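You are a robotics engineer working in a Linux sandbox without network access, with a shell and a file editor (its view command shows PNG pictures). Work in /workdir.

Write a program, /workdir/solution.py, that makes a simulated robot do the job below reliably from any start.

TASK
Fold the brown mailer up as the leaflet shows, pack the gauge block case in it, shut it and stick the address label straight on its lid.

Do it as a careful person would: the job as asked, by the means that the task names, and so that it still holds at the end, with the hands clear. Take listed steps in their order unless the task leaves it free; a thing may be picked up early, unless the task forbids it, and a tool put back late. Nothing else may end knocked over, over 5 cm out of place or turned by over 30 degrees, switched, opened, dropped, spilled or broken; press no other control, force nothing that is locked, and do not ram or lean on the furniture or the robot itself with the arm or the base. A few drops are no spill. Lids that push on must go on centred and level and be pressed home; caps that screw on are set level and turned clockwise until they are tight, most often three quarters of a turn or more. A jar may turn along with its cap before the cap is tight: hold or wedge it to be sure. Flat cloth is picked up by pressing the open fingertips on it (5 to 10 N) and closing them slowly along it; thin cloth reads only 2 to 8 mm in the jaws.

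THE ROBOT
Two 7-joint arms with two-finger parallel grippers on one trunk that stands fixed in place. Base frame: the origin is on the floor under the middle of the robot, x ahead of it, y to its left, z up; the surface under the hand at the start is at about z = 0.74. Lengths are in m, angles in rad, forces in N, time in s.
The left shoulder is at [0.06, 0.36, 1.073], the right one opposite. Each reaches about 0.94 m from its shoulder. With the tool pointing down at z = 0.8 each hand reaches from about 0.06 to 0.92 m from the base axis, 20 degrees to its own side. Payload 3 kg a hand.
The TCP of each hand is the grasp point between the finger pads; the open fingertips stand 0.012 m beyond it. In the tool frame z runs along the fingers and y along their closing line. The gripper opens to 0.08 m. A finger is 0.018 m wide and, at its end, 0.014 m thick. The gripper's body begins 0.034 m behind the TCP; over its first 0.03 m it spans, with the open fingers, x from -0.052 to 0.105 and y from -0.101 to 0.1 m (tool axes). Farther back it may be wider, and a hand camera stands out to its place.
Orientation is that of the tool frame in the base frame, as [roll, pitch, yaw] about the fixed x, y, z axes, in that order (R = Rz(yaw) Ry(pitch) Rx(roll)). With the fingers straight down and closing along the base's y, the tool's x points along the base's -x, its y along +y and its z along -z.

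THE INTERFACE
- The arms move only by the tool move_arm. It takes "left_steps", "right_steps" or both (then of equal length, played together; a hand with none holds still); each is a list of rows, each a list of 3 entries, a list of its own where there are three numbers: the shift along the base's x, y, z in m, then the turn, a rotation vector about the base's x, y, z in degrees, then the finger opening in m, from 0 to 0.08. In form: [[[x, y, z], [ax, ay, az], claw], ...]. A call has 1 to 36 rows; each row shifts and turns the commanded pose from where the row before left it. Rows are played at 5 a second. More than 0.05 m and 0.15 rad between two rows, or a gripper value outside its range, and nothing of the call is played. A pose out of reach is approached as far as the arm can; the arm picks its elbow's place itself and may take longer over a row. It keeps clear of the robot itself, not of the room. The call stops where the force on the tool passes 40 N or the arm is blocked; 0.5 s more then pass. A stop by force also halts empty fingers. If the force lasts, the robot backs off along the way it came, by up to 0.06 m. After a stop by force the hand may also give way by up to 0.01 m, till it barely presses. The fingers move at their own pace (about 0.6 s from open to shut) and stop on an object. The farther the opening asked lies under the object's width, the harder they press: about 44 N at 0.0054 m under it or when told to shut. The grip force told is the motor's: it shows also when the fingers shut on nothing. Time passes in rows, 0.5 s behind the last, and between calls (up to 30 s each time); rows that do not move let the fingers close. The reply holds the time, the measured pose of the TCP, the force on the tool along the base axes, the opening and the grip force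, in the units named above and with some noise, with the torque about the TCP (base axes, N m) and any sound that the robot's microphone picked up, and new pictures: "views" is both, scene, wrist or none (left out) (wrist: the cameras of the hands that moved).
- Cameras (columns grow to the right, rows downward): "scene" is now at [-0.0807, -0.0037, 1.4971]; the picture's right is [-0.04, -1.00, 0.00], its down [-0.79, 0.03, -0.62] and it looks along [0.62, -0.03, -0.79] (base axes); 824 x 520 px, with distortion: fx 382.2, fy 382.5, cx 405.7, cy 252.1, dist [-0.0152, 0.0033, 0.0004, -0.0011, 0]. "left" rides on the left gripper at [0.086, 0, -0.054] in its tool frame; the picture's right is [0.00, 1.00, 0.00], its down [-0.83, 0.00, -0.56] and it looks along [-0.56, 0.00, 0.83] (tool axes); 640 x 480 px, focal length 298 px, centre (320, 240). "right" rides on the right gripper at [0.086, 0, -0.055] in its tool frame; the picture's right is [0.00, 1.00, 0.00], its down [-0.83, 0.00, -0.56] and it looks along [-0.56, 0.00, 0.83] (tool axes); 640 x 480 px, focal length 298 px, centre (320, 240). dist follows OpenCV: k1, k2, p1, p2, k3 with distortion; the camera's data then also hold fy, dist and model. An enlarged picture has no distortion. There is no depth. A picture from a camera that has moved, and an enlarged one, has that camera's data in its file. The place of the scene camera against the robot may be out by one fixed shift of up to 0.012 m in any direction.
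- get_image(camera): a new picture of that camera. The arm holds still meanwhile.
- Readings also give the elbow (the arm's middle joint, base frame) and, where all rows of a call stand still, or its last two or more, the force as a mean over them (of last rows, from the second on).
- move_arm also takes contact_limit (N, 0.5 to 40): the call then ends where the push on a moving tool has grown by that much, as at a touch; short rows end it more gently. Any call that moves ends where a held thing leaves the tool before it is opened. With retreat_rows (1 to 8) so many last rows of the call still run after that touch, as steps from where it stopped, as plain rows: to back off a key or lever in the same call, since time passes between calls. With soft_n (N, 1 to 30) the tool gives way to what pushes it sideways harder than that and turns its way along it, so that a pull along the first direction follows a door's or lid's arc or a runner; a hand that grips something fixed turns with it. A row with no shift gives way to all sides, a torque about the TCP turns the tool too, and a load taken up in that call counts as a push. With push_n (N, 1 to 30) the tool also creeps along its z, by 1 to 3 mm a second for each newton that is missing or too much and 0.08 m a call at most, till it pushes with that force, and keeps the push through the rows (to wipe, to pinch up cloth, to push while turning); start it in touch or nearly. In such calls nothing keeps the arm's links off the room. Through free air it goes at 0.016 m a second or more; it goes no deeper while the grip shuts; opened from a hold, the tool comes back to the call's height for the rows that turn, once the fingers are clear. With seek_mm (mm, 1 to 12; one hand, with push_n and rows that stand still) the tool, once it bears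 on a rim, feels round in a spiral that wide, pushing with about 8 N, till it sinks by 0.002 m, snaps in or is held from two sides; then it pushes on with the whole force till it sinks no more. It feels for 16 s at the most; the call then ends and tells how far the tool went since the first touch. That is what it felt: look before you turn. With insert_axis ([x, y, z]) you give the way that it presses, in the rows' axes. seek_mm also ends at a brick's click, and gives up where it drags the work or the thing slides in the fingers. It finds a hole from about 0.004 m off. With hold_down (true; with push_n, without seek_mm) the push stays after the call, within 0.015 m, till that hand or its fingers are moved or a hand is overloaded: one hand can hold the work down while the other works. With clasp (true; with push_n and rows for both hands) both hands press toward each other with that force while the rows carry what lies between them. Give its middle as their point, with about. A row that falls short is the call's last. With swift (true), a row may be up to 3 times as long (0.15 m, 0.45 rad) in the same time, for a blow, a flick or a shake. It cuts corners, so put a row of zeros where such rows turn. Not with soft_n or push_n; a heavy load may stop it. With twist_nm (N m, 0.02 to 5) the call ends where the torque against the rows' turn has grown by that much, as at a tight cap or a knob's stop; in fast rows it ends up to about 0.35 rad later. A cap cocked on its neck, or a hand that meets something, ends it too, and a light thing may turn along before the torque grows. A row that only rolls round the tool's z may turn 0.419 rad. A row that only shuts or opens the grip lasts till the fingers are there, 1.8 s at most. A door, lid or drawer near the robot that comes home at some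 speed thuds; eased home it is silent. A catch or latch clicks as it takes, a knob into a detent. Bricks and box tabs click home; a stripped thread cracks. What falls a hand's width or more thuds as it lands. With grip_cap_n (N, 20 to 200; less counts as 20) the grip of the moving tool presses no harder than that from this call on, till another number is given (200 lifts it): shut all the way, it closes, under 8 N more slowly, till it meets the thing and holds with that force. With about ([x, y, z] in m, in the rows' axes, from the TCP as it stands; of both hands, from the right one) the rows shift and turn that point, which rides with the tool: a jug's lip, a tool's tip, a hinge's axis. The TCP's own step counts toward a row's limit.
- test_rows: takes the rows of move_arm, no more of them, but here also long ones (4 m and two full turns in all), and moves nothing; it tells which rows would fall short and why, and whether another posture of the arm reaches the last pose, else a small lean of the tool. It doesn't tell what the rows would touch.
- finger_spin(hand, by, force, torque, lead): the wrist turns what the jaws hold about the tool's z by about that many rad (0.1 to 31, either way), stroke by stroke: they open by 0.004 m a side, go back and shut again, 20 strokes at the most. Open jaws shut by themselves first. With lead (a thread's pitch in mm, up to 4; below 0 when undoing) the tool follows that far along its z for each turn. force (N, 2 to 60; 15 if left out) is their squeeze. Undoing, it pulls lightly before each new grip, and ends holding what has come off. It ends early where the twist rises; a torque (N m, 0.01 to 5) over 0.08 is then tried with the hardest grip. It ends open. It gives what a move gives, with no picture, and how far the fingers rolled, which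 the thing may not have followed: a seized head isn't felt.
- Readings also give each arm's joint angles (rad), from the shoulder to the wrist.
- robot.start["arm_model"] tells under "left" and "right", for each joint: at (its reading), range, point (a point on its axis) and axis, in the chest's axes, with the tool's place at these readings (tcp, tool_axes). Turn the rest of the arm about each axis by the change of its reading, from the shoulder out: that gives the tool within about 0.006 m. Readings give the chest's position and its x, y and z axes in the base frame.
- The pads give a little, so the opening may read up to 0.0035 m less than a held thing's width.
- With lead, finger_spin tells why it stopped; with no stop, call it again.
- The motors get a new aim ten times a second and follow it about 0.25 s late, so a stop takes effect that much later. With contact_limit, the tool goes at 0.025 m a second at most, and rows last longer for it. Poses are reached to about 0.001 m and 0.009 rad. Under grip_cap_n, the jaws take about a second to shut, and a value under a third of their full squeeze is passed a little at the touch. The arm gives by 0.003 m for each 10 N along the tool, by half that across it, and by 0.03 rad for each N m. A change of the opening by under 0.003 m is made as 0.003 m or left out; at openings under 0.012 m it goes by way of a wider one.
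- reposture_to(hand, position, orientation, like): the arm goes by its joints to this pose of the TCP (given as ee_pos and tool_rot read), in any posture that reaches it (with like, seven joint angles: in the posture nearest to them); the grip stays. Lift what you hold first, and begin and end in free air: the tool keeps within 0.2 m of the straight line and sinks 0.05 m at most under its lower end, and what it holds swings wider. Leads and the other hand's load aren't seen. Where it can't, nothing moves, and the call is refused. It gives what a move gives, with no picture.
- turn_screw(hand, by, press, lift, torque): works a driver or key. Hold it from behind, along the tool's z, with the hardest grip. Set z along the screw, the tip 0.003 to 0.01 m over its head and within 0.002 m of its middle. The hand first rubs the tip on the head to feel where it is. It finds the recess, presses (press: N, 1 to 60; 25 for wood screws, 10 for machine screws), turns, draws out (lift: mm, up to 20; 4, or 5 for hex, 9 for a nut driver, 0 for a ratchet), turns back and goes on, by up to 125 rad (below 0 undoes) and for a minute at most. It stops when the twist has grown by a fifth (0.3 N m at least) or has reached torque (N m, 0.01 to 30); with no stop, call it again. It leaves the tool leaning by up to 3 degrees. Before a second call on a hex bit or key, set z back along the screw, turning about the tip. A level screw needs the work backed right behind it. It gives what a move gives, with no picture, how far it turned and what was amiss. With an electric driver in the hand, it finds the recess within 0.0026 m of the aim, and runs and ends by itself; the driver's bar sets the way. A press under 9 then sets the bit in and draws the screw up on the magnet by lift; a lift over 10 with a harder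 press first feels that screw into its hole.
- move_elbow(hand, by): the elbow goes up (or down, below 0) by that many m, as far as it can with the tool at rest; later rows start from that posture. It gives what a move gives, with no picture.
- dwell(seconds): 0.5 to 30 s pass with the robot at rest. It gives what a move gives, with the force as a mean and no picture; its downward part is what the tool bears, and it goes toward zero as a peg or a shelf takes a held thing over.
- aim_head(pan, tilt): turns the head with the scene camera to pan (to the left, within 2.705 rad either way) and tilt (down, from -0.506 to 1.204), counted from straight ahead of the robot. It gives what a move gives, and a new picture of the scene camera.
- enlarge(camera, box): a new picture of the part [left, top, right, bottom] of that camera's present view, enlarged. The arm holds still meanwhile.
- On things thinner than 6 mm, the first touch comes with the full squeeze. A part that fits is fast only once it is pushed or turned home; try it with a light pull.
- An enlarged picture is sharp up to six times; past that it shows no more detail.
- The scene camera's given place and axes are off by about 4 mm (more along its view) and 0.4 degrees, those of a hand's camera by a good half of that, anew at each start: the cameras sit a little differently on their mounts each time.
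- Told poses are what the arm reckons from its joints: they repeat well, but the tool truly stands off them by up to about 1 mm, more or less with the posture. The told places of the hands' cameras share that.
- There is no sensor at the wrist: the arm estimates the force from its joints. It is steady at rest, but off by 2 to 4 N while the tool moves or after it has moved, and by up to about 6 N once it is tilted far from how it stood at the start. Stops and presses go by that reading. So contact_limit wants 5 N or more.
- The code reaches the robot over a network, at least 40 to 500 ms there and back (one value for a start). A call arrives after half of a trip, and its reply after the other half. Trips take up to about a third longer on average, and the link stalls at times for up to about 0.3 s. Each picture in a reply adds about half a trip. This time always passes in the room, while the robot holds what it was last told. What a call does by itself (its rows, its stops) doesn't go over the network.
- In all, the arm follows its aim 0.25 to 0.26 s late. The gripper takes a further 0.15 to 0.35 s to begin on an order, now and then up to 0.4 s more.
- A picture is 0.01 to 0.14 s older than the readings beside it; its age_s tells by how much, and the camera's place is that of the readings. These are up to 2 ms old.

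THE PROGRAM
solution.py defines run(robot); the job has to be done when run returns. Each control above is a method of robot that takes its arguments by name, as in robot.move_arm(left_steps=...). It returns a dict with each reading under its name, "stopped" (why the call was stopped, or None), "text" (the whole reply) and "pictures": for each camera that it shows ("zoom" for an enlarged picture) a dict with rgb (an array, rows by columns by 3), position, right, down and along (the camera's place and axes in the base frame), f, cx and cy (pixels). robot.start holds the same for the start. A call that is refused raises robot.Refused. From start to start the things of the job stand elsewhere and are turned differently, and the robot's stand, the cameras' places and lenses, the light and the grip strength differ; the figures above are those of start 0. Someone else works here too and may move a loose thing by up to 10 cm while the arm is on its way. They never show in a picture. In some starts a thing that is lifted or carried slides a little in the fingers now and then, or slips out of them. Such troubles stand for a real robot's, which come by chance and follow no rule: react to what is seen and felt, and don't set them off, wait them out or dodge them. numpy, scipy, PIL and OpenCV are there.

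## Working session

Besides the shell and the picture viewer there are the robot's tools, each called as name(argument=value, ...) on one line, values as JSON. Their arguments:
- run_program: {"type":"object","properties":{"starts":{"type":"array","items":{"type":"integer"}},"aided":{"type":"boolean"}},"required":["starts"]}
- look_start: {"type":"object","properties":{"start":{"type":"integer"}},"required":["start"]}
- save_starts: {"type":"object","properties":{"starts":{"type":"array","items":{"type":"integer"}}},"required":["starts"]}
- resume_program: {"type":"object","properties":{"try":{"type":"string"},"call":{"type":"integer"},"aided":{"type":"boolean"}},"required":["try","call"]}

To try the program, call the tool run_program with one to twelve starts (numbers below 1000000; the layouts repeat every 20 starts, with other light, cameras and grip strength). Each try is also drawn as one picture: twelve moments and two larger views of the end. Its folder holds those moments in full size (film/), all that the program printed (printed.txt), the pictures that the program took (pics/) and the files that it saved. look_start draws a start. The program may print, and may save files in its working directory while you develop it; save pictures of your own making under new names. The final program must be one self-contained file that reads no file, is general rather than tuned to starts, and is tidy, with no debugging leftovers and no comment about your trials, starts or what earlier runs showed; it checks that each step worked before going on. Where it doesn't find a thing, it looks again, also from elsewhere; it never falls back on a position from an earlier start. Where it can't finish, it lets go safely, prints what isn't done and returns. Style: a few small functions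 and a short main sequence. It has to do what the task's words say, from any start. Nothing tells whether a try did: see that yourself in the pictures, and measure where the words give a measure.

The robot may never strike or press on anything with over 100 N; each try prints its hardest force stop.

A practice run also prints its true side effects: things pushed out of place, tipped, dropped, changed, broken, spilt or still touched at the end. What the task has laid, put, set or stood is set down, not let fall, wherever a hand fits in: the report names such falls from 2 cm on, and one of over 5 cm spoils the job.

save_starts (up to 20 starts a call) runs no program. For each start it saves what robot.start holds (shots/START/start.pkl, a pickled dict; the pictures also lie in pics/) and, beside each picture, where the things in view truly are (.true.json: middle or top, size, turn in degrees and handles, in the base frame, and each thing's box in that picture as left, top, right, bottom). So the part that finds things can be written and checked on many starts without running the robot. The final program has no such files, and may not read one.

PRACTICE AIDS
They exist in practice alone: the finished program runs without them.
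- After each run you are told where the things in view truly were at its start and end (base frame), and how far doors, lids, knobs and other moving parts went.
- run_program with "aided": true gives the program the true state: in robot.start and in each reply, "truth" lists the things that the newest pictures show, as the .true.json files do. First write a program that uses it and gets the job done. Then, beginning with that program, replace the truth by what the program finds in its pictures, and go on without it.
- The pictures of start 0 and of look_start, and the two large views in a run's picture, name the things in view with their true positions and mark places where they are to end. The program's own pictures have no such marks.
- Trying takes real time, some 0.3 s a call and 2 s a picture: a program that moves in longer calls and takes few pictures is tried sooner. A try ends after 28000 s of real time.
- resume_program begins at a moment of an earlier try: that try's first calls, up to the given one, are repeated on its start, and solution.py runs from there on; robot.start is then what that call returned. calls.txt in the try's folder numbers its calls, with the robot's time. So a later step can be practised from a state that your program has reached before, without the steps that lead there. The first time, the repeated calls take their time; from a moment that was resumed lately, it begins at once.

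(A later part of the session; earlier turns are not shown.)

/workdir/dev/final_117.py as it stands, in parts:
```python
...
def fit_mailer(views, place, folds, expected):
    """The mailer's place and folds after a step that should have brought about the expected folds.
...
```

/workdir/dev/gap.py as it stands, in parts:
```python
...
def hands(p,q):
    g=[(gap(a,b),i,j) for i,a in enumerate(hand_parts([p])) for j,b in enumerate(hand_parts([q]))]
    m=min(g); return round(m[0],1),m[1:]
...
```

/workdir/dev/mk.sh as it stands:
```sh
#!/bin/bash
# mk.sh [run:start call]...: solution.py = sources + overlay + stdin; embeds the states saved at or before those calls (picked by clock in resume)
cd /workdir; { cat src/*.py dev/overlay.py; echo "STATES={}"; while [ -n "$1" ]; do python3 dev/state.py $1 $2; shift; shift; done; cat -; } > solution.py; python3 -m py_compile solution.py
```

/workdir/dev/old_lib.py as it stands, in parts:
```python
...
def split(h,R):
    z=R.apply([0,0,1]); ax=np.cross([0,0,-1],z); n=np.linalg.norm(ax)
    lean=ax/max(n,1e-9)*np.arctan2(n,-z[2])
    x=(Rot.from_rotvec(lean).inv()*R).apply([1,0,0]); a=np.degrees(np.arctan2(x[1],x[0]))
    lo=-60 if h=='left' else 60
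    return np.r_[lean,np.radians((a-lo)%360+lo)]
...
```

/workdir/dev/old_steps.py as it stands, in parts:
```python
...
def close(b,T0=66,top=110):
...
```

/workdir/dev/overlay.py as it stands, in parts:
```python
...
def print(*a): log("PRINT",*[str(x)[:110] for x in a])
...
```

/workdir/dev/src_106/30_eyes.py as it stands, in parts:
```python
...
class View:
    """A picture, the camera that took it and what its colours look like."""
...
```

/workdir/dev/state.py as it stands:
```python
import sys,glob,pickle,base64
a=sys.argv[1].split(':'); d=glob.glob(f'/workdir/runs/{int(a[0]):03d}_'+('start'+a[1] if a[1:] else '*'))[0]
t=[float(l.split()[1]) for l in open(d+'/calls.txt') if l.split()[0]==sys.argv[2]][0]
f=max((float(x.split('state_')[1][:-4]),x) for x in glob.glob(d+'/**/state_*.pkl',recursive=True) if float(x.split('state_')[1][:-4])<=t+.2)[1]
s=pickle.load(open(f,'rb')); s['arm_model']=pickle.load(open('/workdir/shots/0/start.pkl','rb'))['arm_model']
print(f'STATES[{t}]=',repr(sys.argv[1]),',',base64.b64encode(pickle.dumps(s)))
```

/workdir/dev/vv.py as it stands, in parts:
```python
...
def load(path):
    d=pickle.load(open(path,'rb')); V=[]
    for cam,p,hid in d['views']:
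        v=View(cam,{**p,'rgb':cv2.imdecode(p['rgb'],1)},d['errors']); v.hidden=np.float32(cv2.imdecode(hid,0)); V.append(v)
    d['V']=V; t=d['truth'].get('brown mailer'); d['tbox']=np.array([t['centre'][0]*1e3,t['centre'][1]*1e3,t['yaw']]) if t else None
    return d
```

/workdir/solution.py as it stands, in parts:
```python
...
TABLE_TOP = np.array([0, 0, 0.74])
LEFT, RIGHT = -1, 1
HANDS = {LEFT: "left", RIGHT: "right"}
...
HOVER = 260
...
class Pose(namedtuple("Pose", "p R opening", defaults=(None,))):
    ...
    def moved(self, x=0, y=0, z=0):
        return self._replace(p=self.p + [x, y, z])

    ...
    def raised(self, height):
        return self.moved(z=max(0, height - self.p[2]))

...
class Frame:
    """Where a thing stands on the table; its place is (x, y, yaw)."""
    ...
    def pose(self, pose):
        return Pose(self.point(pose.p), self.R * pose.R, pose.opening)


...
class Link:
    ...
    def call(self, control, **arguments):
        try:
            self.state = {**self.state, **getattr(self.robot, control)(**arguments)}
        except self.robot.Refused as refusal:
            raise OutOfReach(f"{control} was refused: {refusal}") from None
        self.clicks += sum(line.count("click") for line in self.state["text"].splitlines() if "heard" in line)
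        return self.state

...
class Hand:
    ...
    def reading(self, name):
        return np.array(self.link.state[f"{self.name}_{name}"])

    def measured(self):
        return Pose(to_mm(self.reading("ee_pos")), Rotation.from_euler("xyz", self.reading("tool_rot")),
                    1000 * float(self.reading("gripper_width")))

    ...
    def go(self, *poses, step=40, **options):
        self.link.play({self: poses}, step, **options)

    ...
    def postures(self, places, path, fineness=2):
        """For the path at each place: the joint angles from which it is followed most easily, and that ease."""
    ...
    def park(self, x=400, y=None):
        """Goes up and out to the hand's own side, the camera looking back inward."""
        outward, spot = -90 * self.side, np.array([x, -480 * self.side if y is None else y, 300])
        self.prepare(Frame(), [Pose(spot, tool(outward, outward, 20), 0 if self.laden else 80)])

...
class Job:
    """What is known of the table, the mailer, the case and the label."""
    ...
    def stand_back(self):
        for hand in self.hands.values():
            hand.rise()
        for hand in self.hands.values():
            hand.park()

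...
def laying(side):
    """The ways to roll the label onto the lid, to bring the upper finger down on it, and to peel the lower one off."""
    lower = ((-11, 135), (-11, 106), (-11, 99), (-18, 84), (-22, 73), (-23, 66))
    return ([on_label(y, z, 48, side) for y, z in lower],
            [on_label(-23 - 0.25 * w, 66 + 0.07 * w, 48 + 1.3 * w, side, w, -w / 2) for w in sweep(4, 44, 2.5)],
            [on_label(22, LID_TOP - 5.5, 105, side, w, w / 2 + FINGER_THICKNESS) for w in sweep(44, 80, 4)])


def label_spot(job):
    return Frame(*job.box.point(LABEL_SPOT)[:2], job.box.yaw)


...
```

View /workdir/runs/117_start253/film.png

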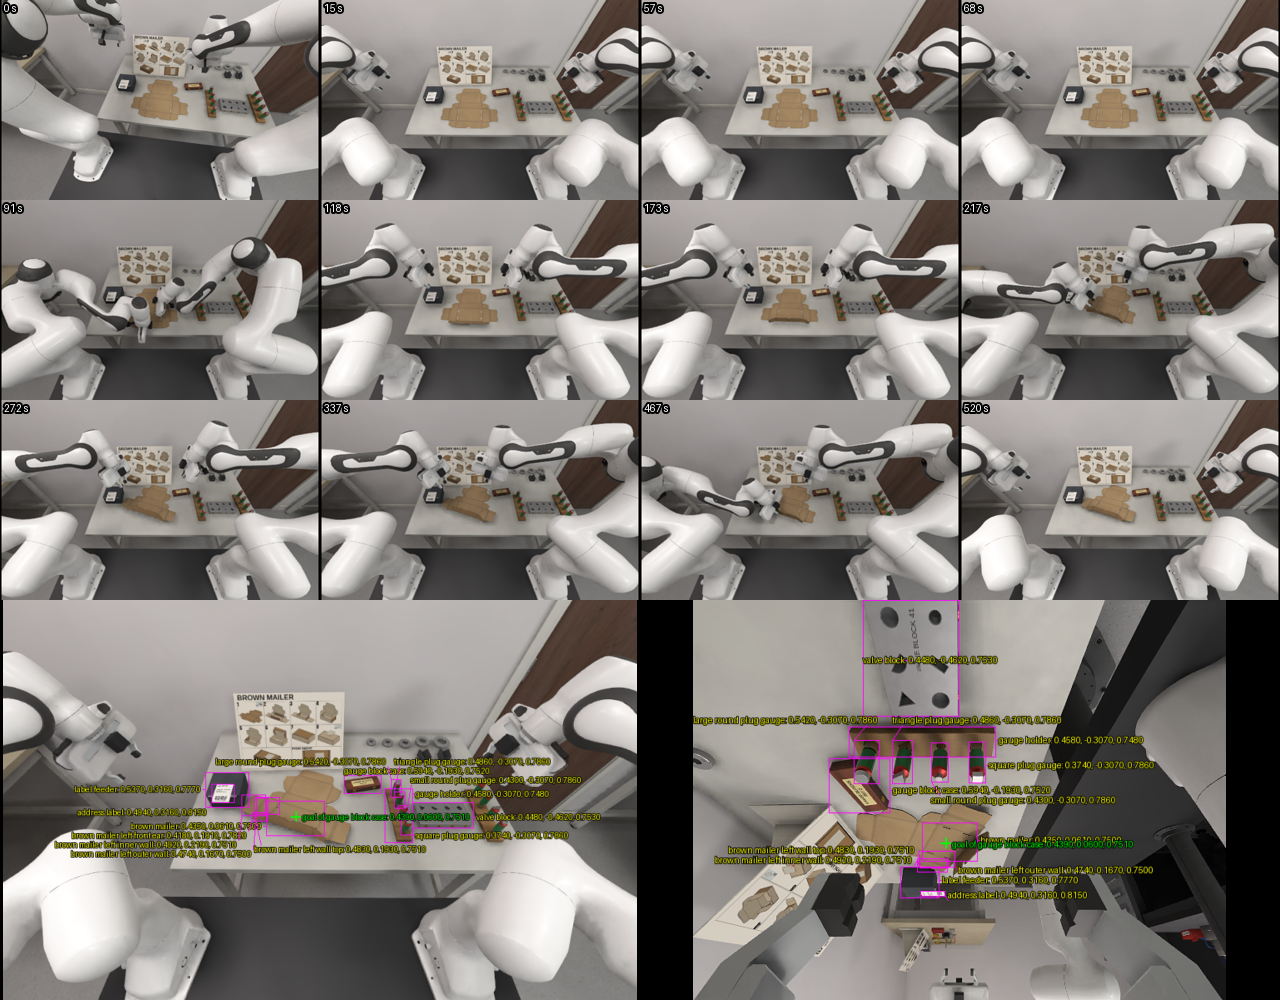

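View /workdir/runs/117_start250/film.png

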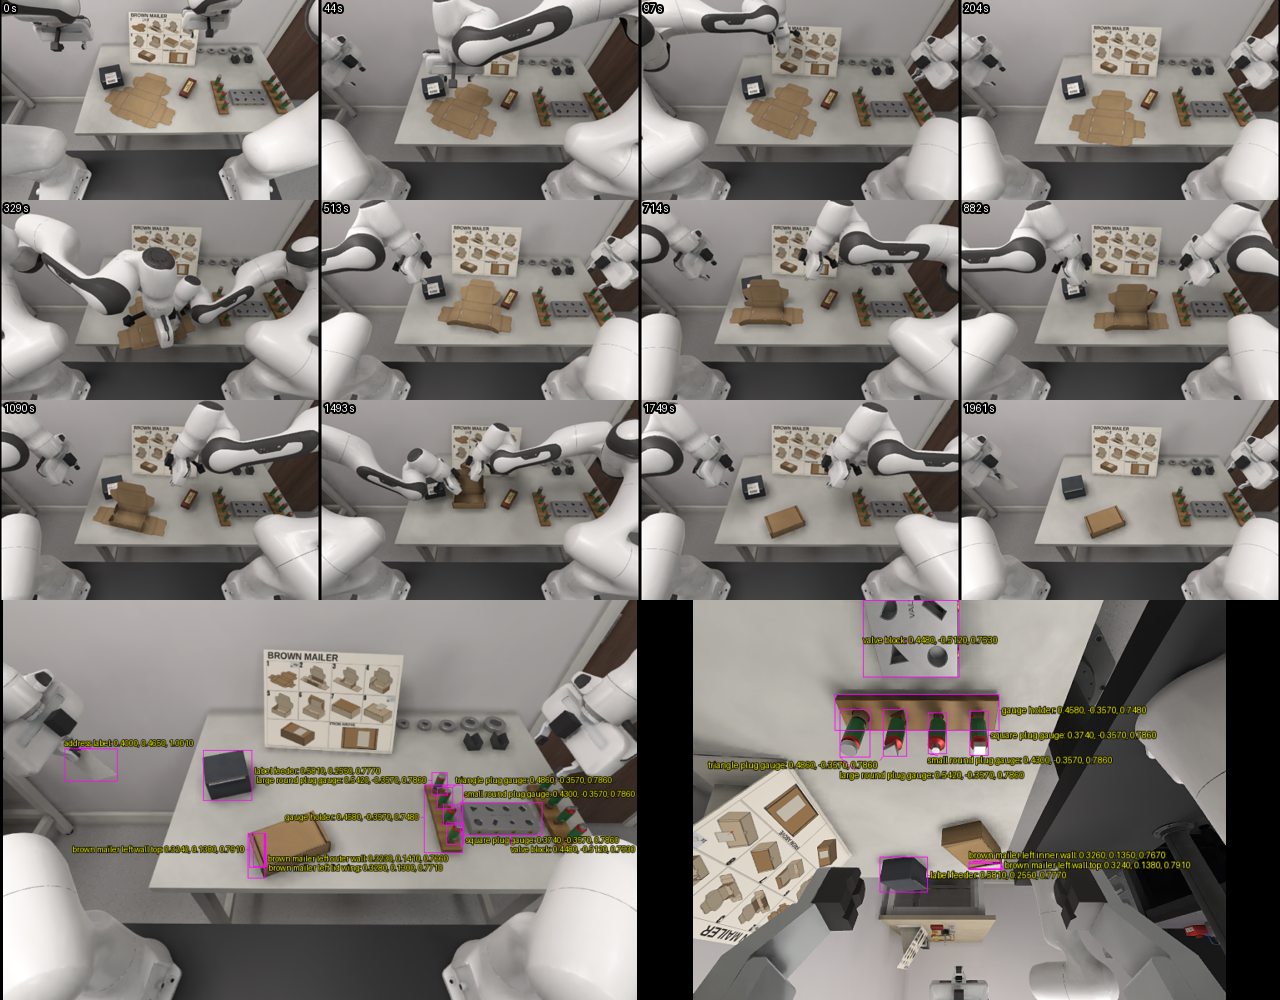

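```bash
cd /workdir; ls runs/117_start253/pics | grep png | tr '\n' ' '; echo; ls runs/117_start250/pics | grep png | tail -40 | tr '\n' ' '; echo; sed -n 880,956p runs/117_start250/calls.txt | tr '\n' ';'; sed -n 1,31p src/50_steps.py; cat src/45_job.py | sed -n 117,196p
```

```text
000_left.png 000_right.png 000_scene.png 008_scene.png 009_scene.png 010_zoom.png 014_left.png 017_left.png 021_left.png 028_right.png 031_right.png 035_right.png 044_scene.png 045_zoom.png 051_scene.png 052_zoom.png 053_zoom.png 061_right.png 086_zoom.png 087_left.png 088_right.png 089_zoom.png 096_right.png 117_zoom.png 118_left.png 119_right.png 120_zoom.png 128_left.png 145_zoom.png 146_left.png 147_right.png 153_left.png 183_zoom.png 184_left.png 185_right.png 186_zoom.png 193_left.png 223_zoom.png 224_left.png 225_right.png 226_zoom.png 233_left.png 261_zoom.png 262_left.png 263_right.png 264_zoom.png 271_left.png 299_zoom.png 300_left.png 301_right.png 302_zoom.png 308_left.png 336_zoom.png 337_left.png 338_right.png 
832_left.png 833_right.png 839_scene.png 840_zoom.png 844_right.png 849_right.png 851_right.png 862_zoom.png 863_left.png 864_right.png 865_zoom.png 866_zoom.png 871_zoom.png 872_left.png 873_right.png 874_zoom.png 875_zoom.png 881_right.png 894_zoom.png 895_left.png 896_right.png 897_zoom.png 903_left.png 922_zoom.png 923_left.png 924_right.png 929_scene.png 930_zoom.png 934_left.png 956_zoom.png 957_left.png 958_right.png 959_zoom.png 964_scene.png 965_zoom.png 969_left.png 992_zoom.png 993_left.png 994_right.png 995_zoom.png 
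880 1788.9 s move_arm;881 1793.8 s reposture_to;882 1794.8 s move_arm;883 1795.9 s reposture_to;884 1797.0 s move_arm;885 1798.0 s reposture_to;886 1799.1 s move_arm;887 1800.2 s reposture_to;888 1801.3 s move_arm;889 1803.3 s reposture_to;890 1804.4 s move_arm;891 1807.0 s reposture_to;892 1807.3 s enlarge;893 1807.9 s get_image;894 1808.5 s get_image;895 1810.6 s enlarge;896 1812.0 s move_arm;897 1813.8 s reposture_to;898 1814.9 s move_arm;899 1817.6 s reposture_to;900 1818.0 s get_image;901 1818.6 s enlarge;902 1821.6 s move_arm;903 1826.3 s reposture_to;904 1827.9 s move_arm;905 1828.3 s get_image;906 1830.0 s move_arm;907 1832.2 s move_arm;908 1834.1 s move_arm;909 1836.0 s move_arm;910 1840.0 s move_arm;911 1842.3 s move_arm;912 1843.4 s move_arm;913 1844.4 s reposture_to;914 1845.5 s move_arm;915 1847.0 s move_arm;916 1852.0 s reposture_to;917 1853.0 s move_arm;918 1854.1 s reposture_to;919 1855.2 s move_arm;920 1856.2 s reposture_to;921 1857.3 s move_arm;922 1858.4 s reposture_to;923 1859.5 s move_arm;924 1861.5 s reposture_to;925 1862.6 s move_arm;926 1865.1 s reposture_to;927 1865.5 s enlarge;928 1866.1 s get_image;929 1866.7 s get_image;930 1868.8 s enlarge;931 1870.2 s move_arm;932 1872.7 s reposture_to;933 1873.8 s move_arm;934 1875.3 s move_arm;935 1877.9 s reposture_to;936 1879.0 s move_arm;937 1880.0 s reposture_to;938 1881.8 s move_arm;939 1882.9 s reposture_to;940 1884.0 s move_arm;941 1885.0 s reposture_to;942 1886.1 s move_arm;943 1888.7 s reposture_to;944 1889.8 s move_arm;945 1892.3 s reposture_to;946 1892.7 s enlarge;947 1893.3 s get_image;948 1893.9 s get_image;949 1895.8 s enlarge;950 1897.2 s move_arm;951 1899.9 s reposture_to;952 1901.8 s move_arm;953 1903.2 s move_arm;954 1905.1 s reposture_to;955 1906.2 s move_arm;956 1907.2 s reposture_to;#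 ---------------------------------------------------------------- folding

SETTING_TIME = 6


def raise_front(job):
    """The left hand lifts the front wall by friction on its edge while the right one holds the blank."""
    holder, hand = job.hands[RIGHT], job.hands[LEFT]
    hold, start = holding(45, 56, tool(0, 0, 27), 80), at_front(106, 0, -24)
    lift = [at_front(*np.add(arc(52.5, np.interp(a, [25, 45, 90], [44, 45, 46]), a), (0, 0.45)), -24) for a in sweep(4, 92, 4)]
    job.prepare({holder: [hold], hand: [start, *lift]}, out=40)
    holder.press(hold, 25, (0, -8))
    table = hand.feel_table(start)
    hand.go(at_front(106, table + 1.3, -24), at_front(101, table + 1.3, -24), at_front(96.5, table + 2, -24), step=1)
    hand.go(*lift)
    hand.go(*lift[-3:-10:-2], at_front(95, 36, -24), at_front(100, 60, -24), step=8)


def crease_front(job, top=156):
    holder, hand = job.hands[RIGHT], job.hands[LEFT]
    hold = holding(55, 88, tool(0, 0, 27), 80)
    push = [at_front(*arc(52.5, 38, a), -30) for a in sweep(job.folds["front"], top, 4)]
    start = push[0].moved(y=-16)
    job.prepare({holder: [hold], hand: [start, *push]}, out=40)
    holder.press(hold, 20, (0, -3))
    hand.descend(start)
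    hand.go(*push, step=10)
    job.link.wait(SETTING_TIME)
    hand.go(*[at_front(*arc(52.5, 38, a), -30) for a in sweep(top - 4, 72, 8)], at_front(70, 80, -30), step=10)


    def views(self):
        for hand in self.hands.values():
            hand.rise()
        for hand in self.hands.values():
            self.watch(hand)
        return [self.zoom(self.box.point([0, 40, 50]), 220), *map(self.view, HANDS.values())]

    def survey(self, pan, tilt):
        """Finds everything, and measures on the flat blank how the cameras truly sit."""
        self.stand_back()
        self.link.call("aim_head", pan=pan, tilt=tilt)
        self.scene = self.view("scene")
        self.box = find(self.mailer(), [self.scene])
        middle = self.box.point([0, 50, 0])
        views = [self.zoom(middle, 220)]
        for side, hand in self.hands.items():
            for camera in (180, -90 * side, -10 * side):
                x, y, _ = middle + 90 * heading(camera)
                with suppress(OutOfReach):
                    hand.prepare(Frame(), [Pose(np.array([np.clip(x, 340, 660), side * min(side * y, 120), 320]), tool(camera), 80)])
                    views.append(self.view(hand.name))
            hand.park()
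        self.calibrate(views)
        self.case, self.label = self.locate(GAUGE_CASE), self.locate(WAITING_LABEL)
        self.room = Room(self.scene, [*map(self.box.point, self.mailer().slabs), *self.loose()])

    def calibrate(self, views):
        slabs, cameras = self.mailer().slabs, list(self.errors)

        def predict(values):
            errors = dict(zip(cameras, values[3:].reshape(-1, 6)))
            return [[view.project(Frame(*values[:3]).point(s), errors[view.camera]) for s in slabs] for view in views]

        guess = np.r_[self.box.place, np.zeros(18)]
        spread = np.r_[20, 20, 5, np.repeat([8, 0.4, 2, 0.25, 2, 0.25], 3)]
        values, share = match(views, predict, guess, spread, (24, 12, 6, 3))
        if share < 0.7:
            raise Trouble("the pictures of the blank do not agree")
        self.box = Frame(*values[:3])
        self.errors.update(zip(cameras, values[3:].reshape(-1, 6)))

    def locate(self, thing, places=ANYWHERE):
        """Finds a small thing in an enlarged view of the scene camera, or else with the hands' cameras."""
        self.stand_back()
        self.scene = self.view("scene")
        rough, _ = search([self.scene], thing.marks, places, np.arange(-180, 180, 10))
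        with suppress(Trouble):
            return find_near(thing, [self.zoom(np.r_[rough[:2], thing.slabs[0][0, 1, 2]], 170)], rough)
        for x, hand in product((450, 620), self.hands.values()):
            with suppress(Trouble):
                self.stand_back()
                hand.park(x, -330 * hand.side)
                return find(thing, [self.view(hand.name)], places)
        raise Trouble(f"the {thing.name} is not to be seen")

    def follow_case(self):
        """Takes note if the case, while it is not yet packed, is seen at another place."""
        with suppress(Trouble):
            case = find_near(GAUGE_CASE, [self.zoom(self.case.origin, 200)], self.case.place, 114)
            if np.linalg.norm(case.origin - self.box.origin) > 60:
                self.case = case

    def loose(self):
        return [self.case.point(CASE), self.label.point(FEEDER), self.label.point(LABEL * [1.4, 1.3, 1])]

    def look(self, expected={}):
        """Measures the mailer's place and folds; seeks it all over the table if it is not where it was."""
        for _ in range(4):
            place, folds, share = fit_mailer(self.views(), self.box.place, self.folds, expected)
            if share > 0.55 and np.linalg.norm(place - self.box.place) < 50:
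                self.box, self.folds = Frame(*place), folds
                return
            if share < 0.55:
                self.stand_back()
                swing = 180 if self.folds["front"] < 15 else 60
                place, _ = search([self.view("scene")], card_marks(self.folds), ANYWHERE, self.box.yaw + sweep(-swing, swing, 7.5))
            self.box = Frame(*place)
        raise Trouble("the mailer is not to be seen in the shape it should have")
```

```bash
cd /workdir; python3 - <<'E'
from PIL import Image
import numpy as np
def mont(files,out,w=500,cols=3):
    ims=[Image.open(f).convert('RGB') for f in files]
    ims=[i.resize((w,int(w*0.68))) for i in ims]
    rows=(len(ims)+cols-1)//cols
    M=Image.new('RGB',(w*cols,int(w*0.68)*rows))
    for k,i in enumerate(ims): M.paste(i,((k%cols)*w,(k//cols)*int(w*0.68)))
    M.save(out)
p='runs/117_start253/pics/'
mont([p+n+'.png' for n in '145_zoom 146_left 147_right 183_zoom 184_left 185_right 223_zoom 224_left 225_right 336_zoom 337_left 338_right'.split()],'dev/m.png')
p='runs/117_start250/pics/'
mont([p+n+'.png' for n in '894_zoom 897_zoom 903_left 922_zoom 923_left 924_right 929_scene 930_zoom 934_left 956_zoom 957_left 969_left'.split()],'dev/m2.png')
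E
cat src/55_place.py | sed -n 1,165p; grep -n "def fit_mailer" -A50 src/32_fit.py
```

```text
# ---------------------------------------------------------------- making room

def thinned(path, count=12):
    return [path[int(round(i))] for i in np.linspace(0, len(path) - 1, min(count, len(path)))]


def handiness(hand, path, clearance):
    """How easily the hand follows a path in the base frame and how clear of things it stays (1 is ample)."""
    path = thinned(path)
    gap = clearance(underside(hand_parts(path)), [0, 0, 0])
    return min(hand.postures([Frame().place], [path[0].raised(HOVER), *path], 1)[1][0], 1, 0.3 + gap / 35)


def handiest(options, clearance):
    """The best of these (hand, path), and its handiness."""
    merits = [handiness(*option, clearance) for option in options]
    return *options[np.argmax(merits)], max(merits)


def routes_to(job, points, goal):
    """Rows of frames, the best first, by which the mailer (these points) gets to the goal without brushing anything or tipping off."""
    first, last = job.box.place, goal.copy()
    last[2] = first[2] + (last[2] - first[2] + 180) % 360 - 180
    spots = (first[:2] + last[:2]) / 2 + grid(sweep(-120, 120, 20), sweep(-140, 140, 20))
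    routes = np.array([[first, [*spot, np.interp(early, [0, 1], [first[2], end])],
                        [*spot, np.interp(late, [0, 1], [first[2], end])], [*last[:2], end]]
                       for spot in spots for early, late in ((0, 0), (0, 0.5), (0, 1), (0.5, 0.5), (0.5, 1), (1, 1))
                       for end in (last[2], last[2] - 360 * np.sign(last[2] - first[2])) if abs(end - first[2]) < 225])
    legs, clearance, gaps = np.diff(routes, axis=1), job.room.clearance(job.loose()), []
    for share in sweep(0.07, 1, 0.07):
        places = routes[:, :3] + share * legs
        middles = places[..., :2] + 50 * np.moveaxis(heading(places[..., 2] + 90)[:2], 0, -1)
        footing = np.minimum(job.room.footing(places), job.room.footing(middles)) - 35
        gaps.append(np.minimum(clearance(points, places), 2 * footing))
    cost = (np.minimum(np.concatenate(gaps, 1) - 25, 0) ** 2).mean(1) + np.linalg.norm(legs, axis=2).sum(1) / 10
    bearable = cost.min() + 80
    while cost.min() < bearable:
        best = routes[cost.argmin()]
        yield [Frame(*a + share * (b - a)) for a, b in zip(best, best[1:]) if np.any(a != b)
               for share in sweep(0, 1, 1 / np.max(np.abs(b - a) / [8, 8, 2.5]))[1:]]
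        cost[np.linalg.norm(routes[:, 1] - best[1], axis=1) < 75] = np.inf


def in_nook(nook, camera, gap=0):
    """The shut fingers at table level in an inner corner of the flat blank's outline."""
    half = np.abs(tool(camera).as_matrix()[:2, :2]) @ [FINGER_WIDTH / 2, FINGER_THICKNESS]
    return tip_at((*nook + np.sign(nook) * (half + gap), 0), tool(camera))


def cage(job, frames):
    """The best paths for two hands that hold the flat blank by opposite corners through these frames, and their merit."""
    clearance, best = job.room.clearance(job.loose()), (None, -np.inf)
    for far, side, order in product(((134.3, 54.3), (73, 197.8)), HANDS, (1, -1)):
        nooks = np.array([(-134.3, -54.3), far])[::order] * [side, 1]
        if min(frame.R.apply([*nooks[0] - nooks[1], 0])[1] for frame in frames) < 60:
            continue
        picks = [handiest([(hand, [frames[0].pose(in_nook(nook, camera, 8)),
                                   *[frame.pose(in_nook(nook, camera, 1)) for frame in frames],
                                   frames[-1].pose(in_nook(nook, camera, 5))]) for camera in range(0, 360, 45)], clearance)
                 for hand, nook in zip(job.hands.values(), nooks)]
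        best = max(best, ({hand: path for hand, path, _ in picks}, min(pick[2] for pick in picks)), key=lambda pair: pair[1])
    return best


def first_stretch(job, frames):
    """The merit, the hands' paths and the last frame of as many frames as they manage in one go and can go on from."""
    frames, picks = [job.box, *frames], []
    counts = {sum(abs(frame.yaw - job.box.yaw) < swing for frame in frames) for swing in (95, 75, 55, 35, 20)}
    for count in sorted(counts | {min(*counts, 10)})[::-1]:
        paths, merit = cage(job, frames[:count])
        if count < len(frames) and merit > 0.15:
            merit = min(merit, cage(job, frames[count - 1:count + 7])[1] + 0.1)
        picks.append((merit, paths, frames[count - 1]))
        if merit > 0.45:
            break
    return max(picks, key=lambda pick: pick[0])


def slide_blank(job, goal):
    """Both hands slide the flat blank toward the goal; tells whether there is room for that."""
    stretches = (first_stretch(job, frames) for frames in islice(routes_to(job, underside(job.mailer().slabs), goal), 3))
    _, paths, last = next((stretch for stretch in stretches if stretch[0] > 0.15), (0, None, None))
    if not paths:
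        return False
    for hand, path in paths.items():
        hand.prepare(Frame(), thinned(path))
    job.approach(hand, path[0])
    for hand, path in paths.items():
        table = max(hand.feel_table(path[0]), 0)
        paths[hand] = [pose.moved(z=table + 1.2) for pose in path]
        hand.go(paths[hand][0], step=1)
    job.link.play({hand: path[1:2] for hand, path in paths.items()}, 2)
    job.link.play({hand: path[1:] for hand, path in paths.items()})
    job.box = last
    return True


CARRYING_TRAY = Pose(np.array([-35, -53, 40.0]), tool(180, 0, 20), 30)


def carry_tray(job, goal):
    """The left hand takes the mailer along by its front wall."""
    frames = next(routes_to(job, underside(job.mailer().slabs + hand_parts([CARRYING_TRAY])), goal))
    hand, grip = job.hands[LEFT], rocked(CARRYING_TRAY, job.folds["floor"])
    grip = job.box.pose(grip.moved(y=-40 * heading(job.folds["front"])[0]))
    path = [frame.pose(CARRYING_TRAY.moved(z=6).opened(0)) for frame in (job.box, *frames)]
    job.hands[RIGHT].park()
    hand.prepare(Frame(), [grip, *thinned(path)])
    job.approach(hand, grip.backed(60))
    hand.pinch(grip, 0)
    hand.go(*path, step=15)
    hand.go(hand.here.moved(z=-5.5), step=2)
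    hand.let_go(0)
    job.box = frames[-1]
    return True


def better_site(job, paths, keep_off):
    """A place for the mailer where these (hand, path) are easier and clearer of things, if that is called for."""
    points = underside([part for _, path in paths for part in hand_parts(thinned(path, 40))] + job.mailer().slabs)
    paths = [(hand, thinned(path)) for hand, path in paths]
    room, tray_room = job.room.clearance(job.loose()), job.room.clearance(keep_off)

    def ease(places):
        return np.min([hand.postures(places, [path[0].raised(HOVER), *path], 1)[1] for hand, path in paths], 0).clip(-1, 1)

    def merit(places, ease):
        gap = np.minimum(room(points, places), tray_room(underside(job.mailer().slabs), places))
        askew = np.abs((places[:, 2] + 270) % 360 - 180)
        novelty = [np.abs((places - place) / [50, 50, 16]).max(1) - 0.5 for place in job.shunned]
        footing = np.minimum(job.room.behind_edge(places) - 45, job.room.left - places[:, 1] - 130)
        return np.min([ease, 0.3 + np.minimum(gap, 25) / 35, footing / 30, (38 - askew) / 20, *novelty], 0)

    def sites(fineness):
        return grid(job.room.edge + np.linspace(65, 305, 5 * fineness), np.linspace(-240, 160, 5 * fineness),
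                    np.linspace(-114, -66, 3 * fineness))

    here = job.box.place[None]
    now = merit(here, ease(here))[0]
    if now > 0.55:
        return None
    places = sites(5)
    bother = np.abs(places - [*here[0, :2], -90]) @ [3e-4, 3e-4, 2e-3]
    likely = np.argsort(bother - merit(places, ndimage.zoom(ease(sites(1)).reshape(5, 5, 3), 5, order=1).ravel()))[:120:4]
    places, merits = places[likely], merit(places[likely], ease(places[likely]))
    best = np.argmax(merits - bother[likely])
    return places[best] if merits[best] > now + 0.12 else None


def make_room(job, paths, keep_off=()):
    """Moves the mailer to where these hand paths have room, if it can be moved as it is."""
    flat = max(job.folds.values()) < 15
    tray = 60 < job.folds["front"] < 110 and max(job.folds["lid"], job.folds["tuck"]) < 15
    job.follow_case()
    for _ in range(12):
        goal = better_site(job, paths, keep_off) if flat or tray else None
        if goal is None:
            return
        if (slide_blank if flat else carry_tray)(job, goal):
            job.look()
        else:
            job.shunned.append(goal)
    raise Trouble("there is no room for the mailer")


59:def fit_mailer(views, place, folds, expected):
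60-    """The mailer's place and folds after a step that should have brought about the expected folds.
61-
62-    Also gives the share of its silhouette that lies on edges seen.
63-    """
64-    fits = []
65-    for share in (1, 0.6, 0) if expected else (1,):
66-        trial = {**folds, **{name: folds[name] + share * (angle - folds[name]) for name, angle in expected.items()}}
67-        spot, score = fit_place(views, place, trial)
68-        for name in expected:
69-            angles = sweep(-30 if "ear" in name else 0, {"floor": 24, "lid": 90}.get(name, 120), 6)
70-            score, trial[name] = max((agreement(views, spot, {**trial, name: a}) - abs(a - trial[name]) / 2, a) for a in angles)
71-        fits.append((score, spot, trial))
72-    _, place, folds = max(fits, key=lambda fit: fit[0])
73-    locked = {f"{side} {part}": angle for side in HANDS.values() if folds[f"{side} wall"] > 75 for part, angle in ROLLED.items()}
74-    folds = {**folds, **locked}
75-    names = [name for name in folds if name not in locked and (name in (*expected, "front", "back") or folds[name] > 15)]
76-    if 5 < folds["back"] < 40 and "floor" not in names:
77-        names.append("floor")
78-    guess = np.r_[place, [folds[name] for name in names]]
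79-
80-    def unpack(values):
81-        return values[:3], {**folds, **dict(zip(names, values[3:]))}
82-
83-    def predict(values):
84-        place, folds = unpack(values)
85-        return placed(views, mailer_shape(folds).values(), place)
86-
87-    values, _ = climb(lambda v: agreement(views, *unpack(v)) - 2 * np.abs(v - guess)[3:].sum(), guess, [2, 2, 1] + [4] * len(names), 3)
88-    values, share = match(views, predict, values, [3, 3, 1.5] + [1] * len(names), (5, 3))
89-    return *unpack(values), share
90-
91-
```

View /workdir/dev/m.png

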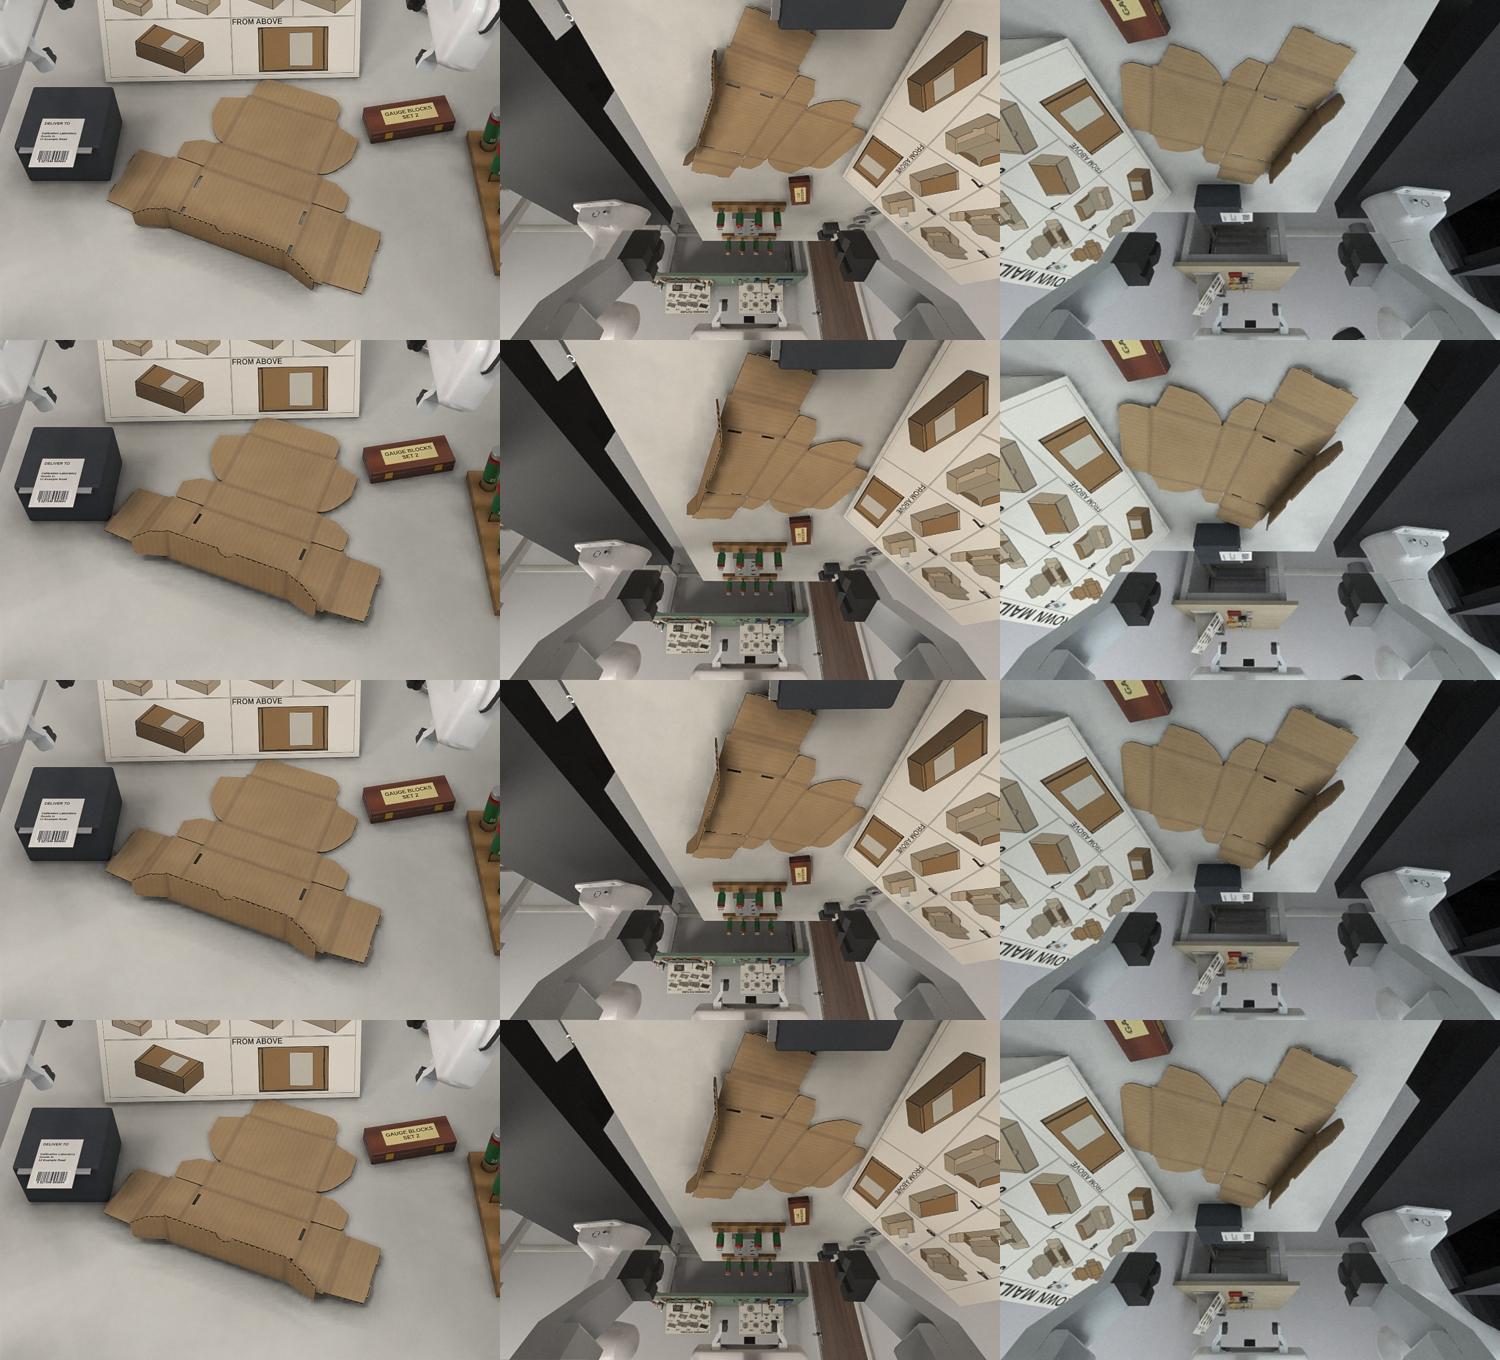

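View /workdir/dev/m2.png

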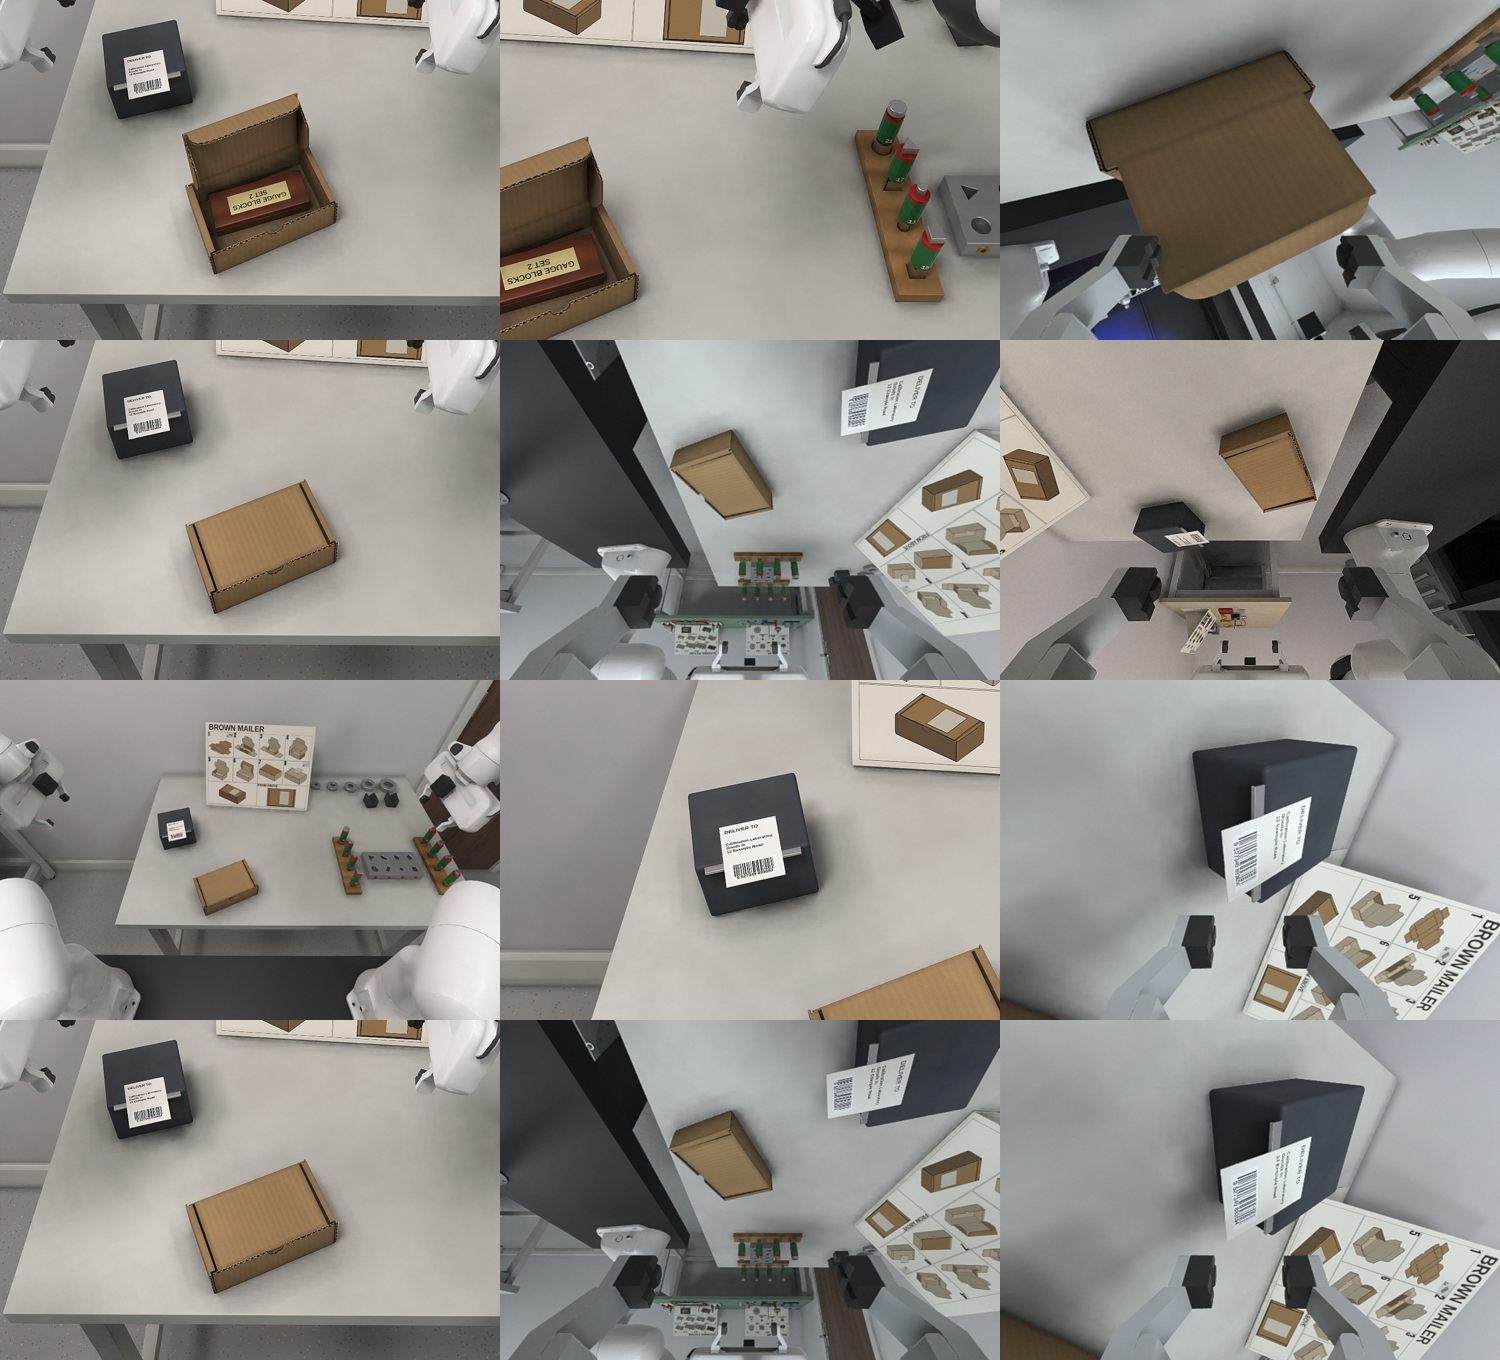

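```bash
cd /workdir; grep -n "def under_lid" -A8 src/40_fold.py; grep -n "def on_flap" -A5 src/40_fold.py; grep -n "def rocked" -A6 src/*.py; grep -n "HOVER" src/00_head.py src/10_model.py; sed -n 1,30p src/45_job.py; grep -n "class View" -A16 src/30_eyes.py; cat runs/117_start253/pics/183_zoom.json | head -c 600; echo
cat > /tmp/fit253.py <<'E'
import sys, json, numpy as np
from PIL import Image
sys.path.insert(0,'/workdir/dev')
import final_117 as S
def V(n):
    p='/workdir/runs/117_start253/pics/'+n
    j=json.load(open(p+'.json')); j['rgb']=np.array(Image.open(p+'.png').convert('RGB'))
    cam='scene' if 'zoom' in n else n.split('_')[1]
    return S.View(cam,j,{c:np.zeros(6) for c in ('scene','left','right')})
folds={k:0 for k in S.FLAT} if hasattr(S,'FLAT') else None
print(folds)
folds.update({"front": 89, "left front ear": -22, "right front ear": -22})
for a in (183,223,336):
    vs=[V(f'{a}_zoom'),V(f'{a+1}_left'),V(f'{a+2}_right')]
    pl,f,sh=S.fit_mailer(vs,np.array([438.,58,-110]),folds,{"floor":0,"back":19})
    print(a,pl.round(1),{k:round(v,1) for k,v in f.items() if abs(v)>0.1},round(sh,2))
E
timeout 50 python3 /tmp/fit253.py
```

```text
38:def under_lid(angle):
39-    """The fingers' sides under the far edge of the lid, which rises with the back wall."""
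40-    y, z = arc(52.5, 194.5, angle)
41-    pose = tip_at((10, y + 1, z), tool(90, 90, np.interp(angle, [30, 90], [0, 35])), 60, (-9.5, 0))
42-    return pose.backed(-np.interp(angle, [12, 20, 60, 98], [30, 30, 22, 18]))
43-
44-
45-def behind_back(angle, radius):
46-    y, z = arc(52.5, radius, angle)
8:def on_flap(side, x=160):
9-    return holding(side * x, 0, tool(mirror(side, 0), mirror(side, 0), 27), 60)
10-
11-
12-def arc(hinge, radius, angle):
13-    """Distance from the mailer's middle and height of a spot on a panel hinged to the floor."""
src/40_fold.py:33:def rocked(pose, angle, hinge=(0, 52.5, CARD / 2)):
src/40_fold.py-34-    """A pose on a thing when that is rocked back by this angle."""
src/40_fold.py-35-    return Pose(hinge + turn("x", -angle).apply(pose.p - hinge), turn("x", -angle) * pose.R, pose.opening)
src/40_fold.py-36-
src/40_fold.py-37-
src/40_fold.py-38-def under_lid(angle):
src/40_fold.py-39-    """The fingers' sides under the far edge of the lid, which rises with the back wall."""
src/00_head.py:24:HOVER = 260
# ---------------------------------------------------------------- keeping track of things

ANYWHERE = grid(sweep(220, 900, 12), sweep(-500, 450, 12))
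Thing = namedtuple("Thing", "name slabs marks contrast")
GAUGE_CASE = Thing("gauge block case", [CASE], [
    ("maroon", grid([-58, -46, 46, 58], [-17, 0, 17], [24])),
    ("plate", grid([-26, -13, 0, 13, 26], [-9, 9], [24]))], lambda view: view.light)
PACKED_CASE = GAUGE_CASE._replace(slabs=[CASE + CARD * UP], contrast=lambda view: -view.warm)
CASE_ON_EDGE = GAUGE_CASE._replace(slabs=[block(135, 24, 0, 52)], marks=[
    ("maroon", grid([-62, -50, -13, 13, 50, 62], [-8, 8], [52]))])
WAITING_LABEL = Thing("address label", [LABEL], [
    ("white", grid([-25, 25], [-33, -16, 0, 16, 33], [FEEDER_TOP])),
    ("dark", np.r_[grid([-48, -38, 38, 48], [0, 20, 40], [FEEDER_TOP]), grid([-40, 0, 40], [48, 68, 88], [FEEDER_TOP])])],
    lambda view: -view.light)
STUCK_LABEL = Thing("address label", [LABEL + [0, 0, LID_TOP - FEEDER_TOP]], [
    ("white", grid([-25, 25], [-33, -16, 0, 16, 33], [LID_TOP])),
    ("card", grid([-38, 38], [-30, 0, 30], [LID_TOP]))], lambda view: view.warm)


def seek(thing, views, places, yaws=np.arange(-180, 180, 7.5)):
    """The thing's likeliest place, and how well its colours (in the first view) and its edges (in all) agree there."""
    place, _ = search(views[:1], thing.marks, places, yaws)
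    place, score = search(views[:1], thing.marks, place[:2] + grid(*[sweep(-15, 15, 3)] * 2), place[2] + sweep(-8, 8, 2))
    place, share = match(views, partial(placed, views, thing.slabs), place, [10, 10, 8], (8, 6, 3), thing.contrast)
    return Frame(*place), score, share


def find(thing, views, places=ANYWHERE, *yaws):
    frame, score, share = seek(thing, views, places, *yaws)
    if score < 0.7 or share < 0.3:
15:class View:
16-    """A picture, the camera that took it and what its colours look like."""
17-
18-    def __init__(self, camera, picture, errors):
19-        self.camera, self.picture, self.errors = camera, picture, errors
20-        self.eye = to_mm(picture["position"])
21-        self.axes = np.array([picture["right"], picture["down"], picture["along"]])
22-        colour = np.log(cv2.GaussianBlur(picture["rgb"].astype(np.float32), (0, 0), 0.8) + 8)
23-        grey = (np.ptp(colour, axis=2) < 0.25) & (colour[..., 1] > np.percentile(colour[..., 1], 30))
24-        red, green, blue = np.moveaxis(colour - np.median(colour[grey], axis=0), 2, 0)
25-        self.light, self.warm = green, red - blue
26-        self.card = ramp(self.warm, 0.2, 0.35) * ramp(red - green, 0.5, 0.4)
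27-        self.maroon = ramp(red - green, 0.22, 0.32) * ramp(green - blue, -0.05, 0.05)
28-        self.plate = np.maximum(ramp(green - blue, 0.1, 0.2) * ramp(green, -0.3, -0.1), 0.6 * self.maroon)
29-        self.dark, self.white = ramp(green, -0.5, -0.8), ramp(green, -0.4, -0.1) * ramp(self.warm, 0.25, 0.15)
30-        self.pale = blue - 0.5 * red
31-        slope = np.hypot(*np.gradient(green))
{"position": [-0.0789, 0.0001, 1.4995], "right": [0.0009, -1.0, 0.0], "down": [-0.7697, -0.0007, -0.6384], "along": [0.6384, 0.0005, -0.7697], "f": 1050.4, "cx": 477.8, "cy": 220.6, "age_s": 0.032}
NoneTraceback (most recent call last):
  File "/tmp/fit253.py", line 12, in <module>
    folds.update({"front": 89, "left front ear": -22, "right front ear": -22})
    ^^^^^^^^^^^^
AttributeError: 'NoneType' object has no attribute 'update'
```

```bash
cd /workdir; cat src/*.py > /tmp/base.py; cat > /tmp/t1.py <<'E'

def run(robot):
    robot.start = {**robot.start, "arm_model": robot.start.get("arm_model")}
    job = Job(robot)
    job.box = Frame(359, 60, -66)
    hand = job.hands[LEFT]
    job.stand_back()
    for side in HANDS:
        lower, spread, peel = laying(side)
        frame, path = label_spot(job), [*lower, peel[-1]]
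        hover = path[0].raised(HOVER)
        angles, ease = hand.postures([frame.place], [hover, hover, *path])
        goal = frame.pose(hover)
        print("side", side, "ease", ease, angles.round(2), goal.p)
        for name, shift, like in (("plain", (0, 0, 0), True), ("nolike", (0, 0, 0), False), ("out", (100, 60, 0), True), ("out2", (130, 0, 30), True)):
            hand.park()
            way = goal.moved(*shift)
            try:
                kw = {"like": angles[0].tolist()} if like else {}
                job.link.call("reposture_to", hand=hand.name, position=(way.p / 1000 + TABLE_TOP).tolist(), orientation=way.R.as_euler("xyz").tolist(), **kw)
                hand.aim = hand.measured()
                hand.frame = frame
                print(name, "reposture ok", hand.reading("joint angles").round(2))
                hand.go(hover, lower[0], step=25)
                print(name, "rows ok", hand.reading("joint angles").round(2))
                if name == "plain":
                    break
            except Trouble as t:
                print(name, "trouble", t)
    open("/workdir/dev/mk.sh").close()
    raise SystemError("end of test")
E
cat /tmp/base.py /tmp/t1.py > solution.py; python3 -c "import ast;ast.parse(open('solution.py').read())"
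```

```text
(no output)
```

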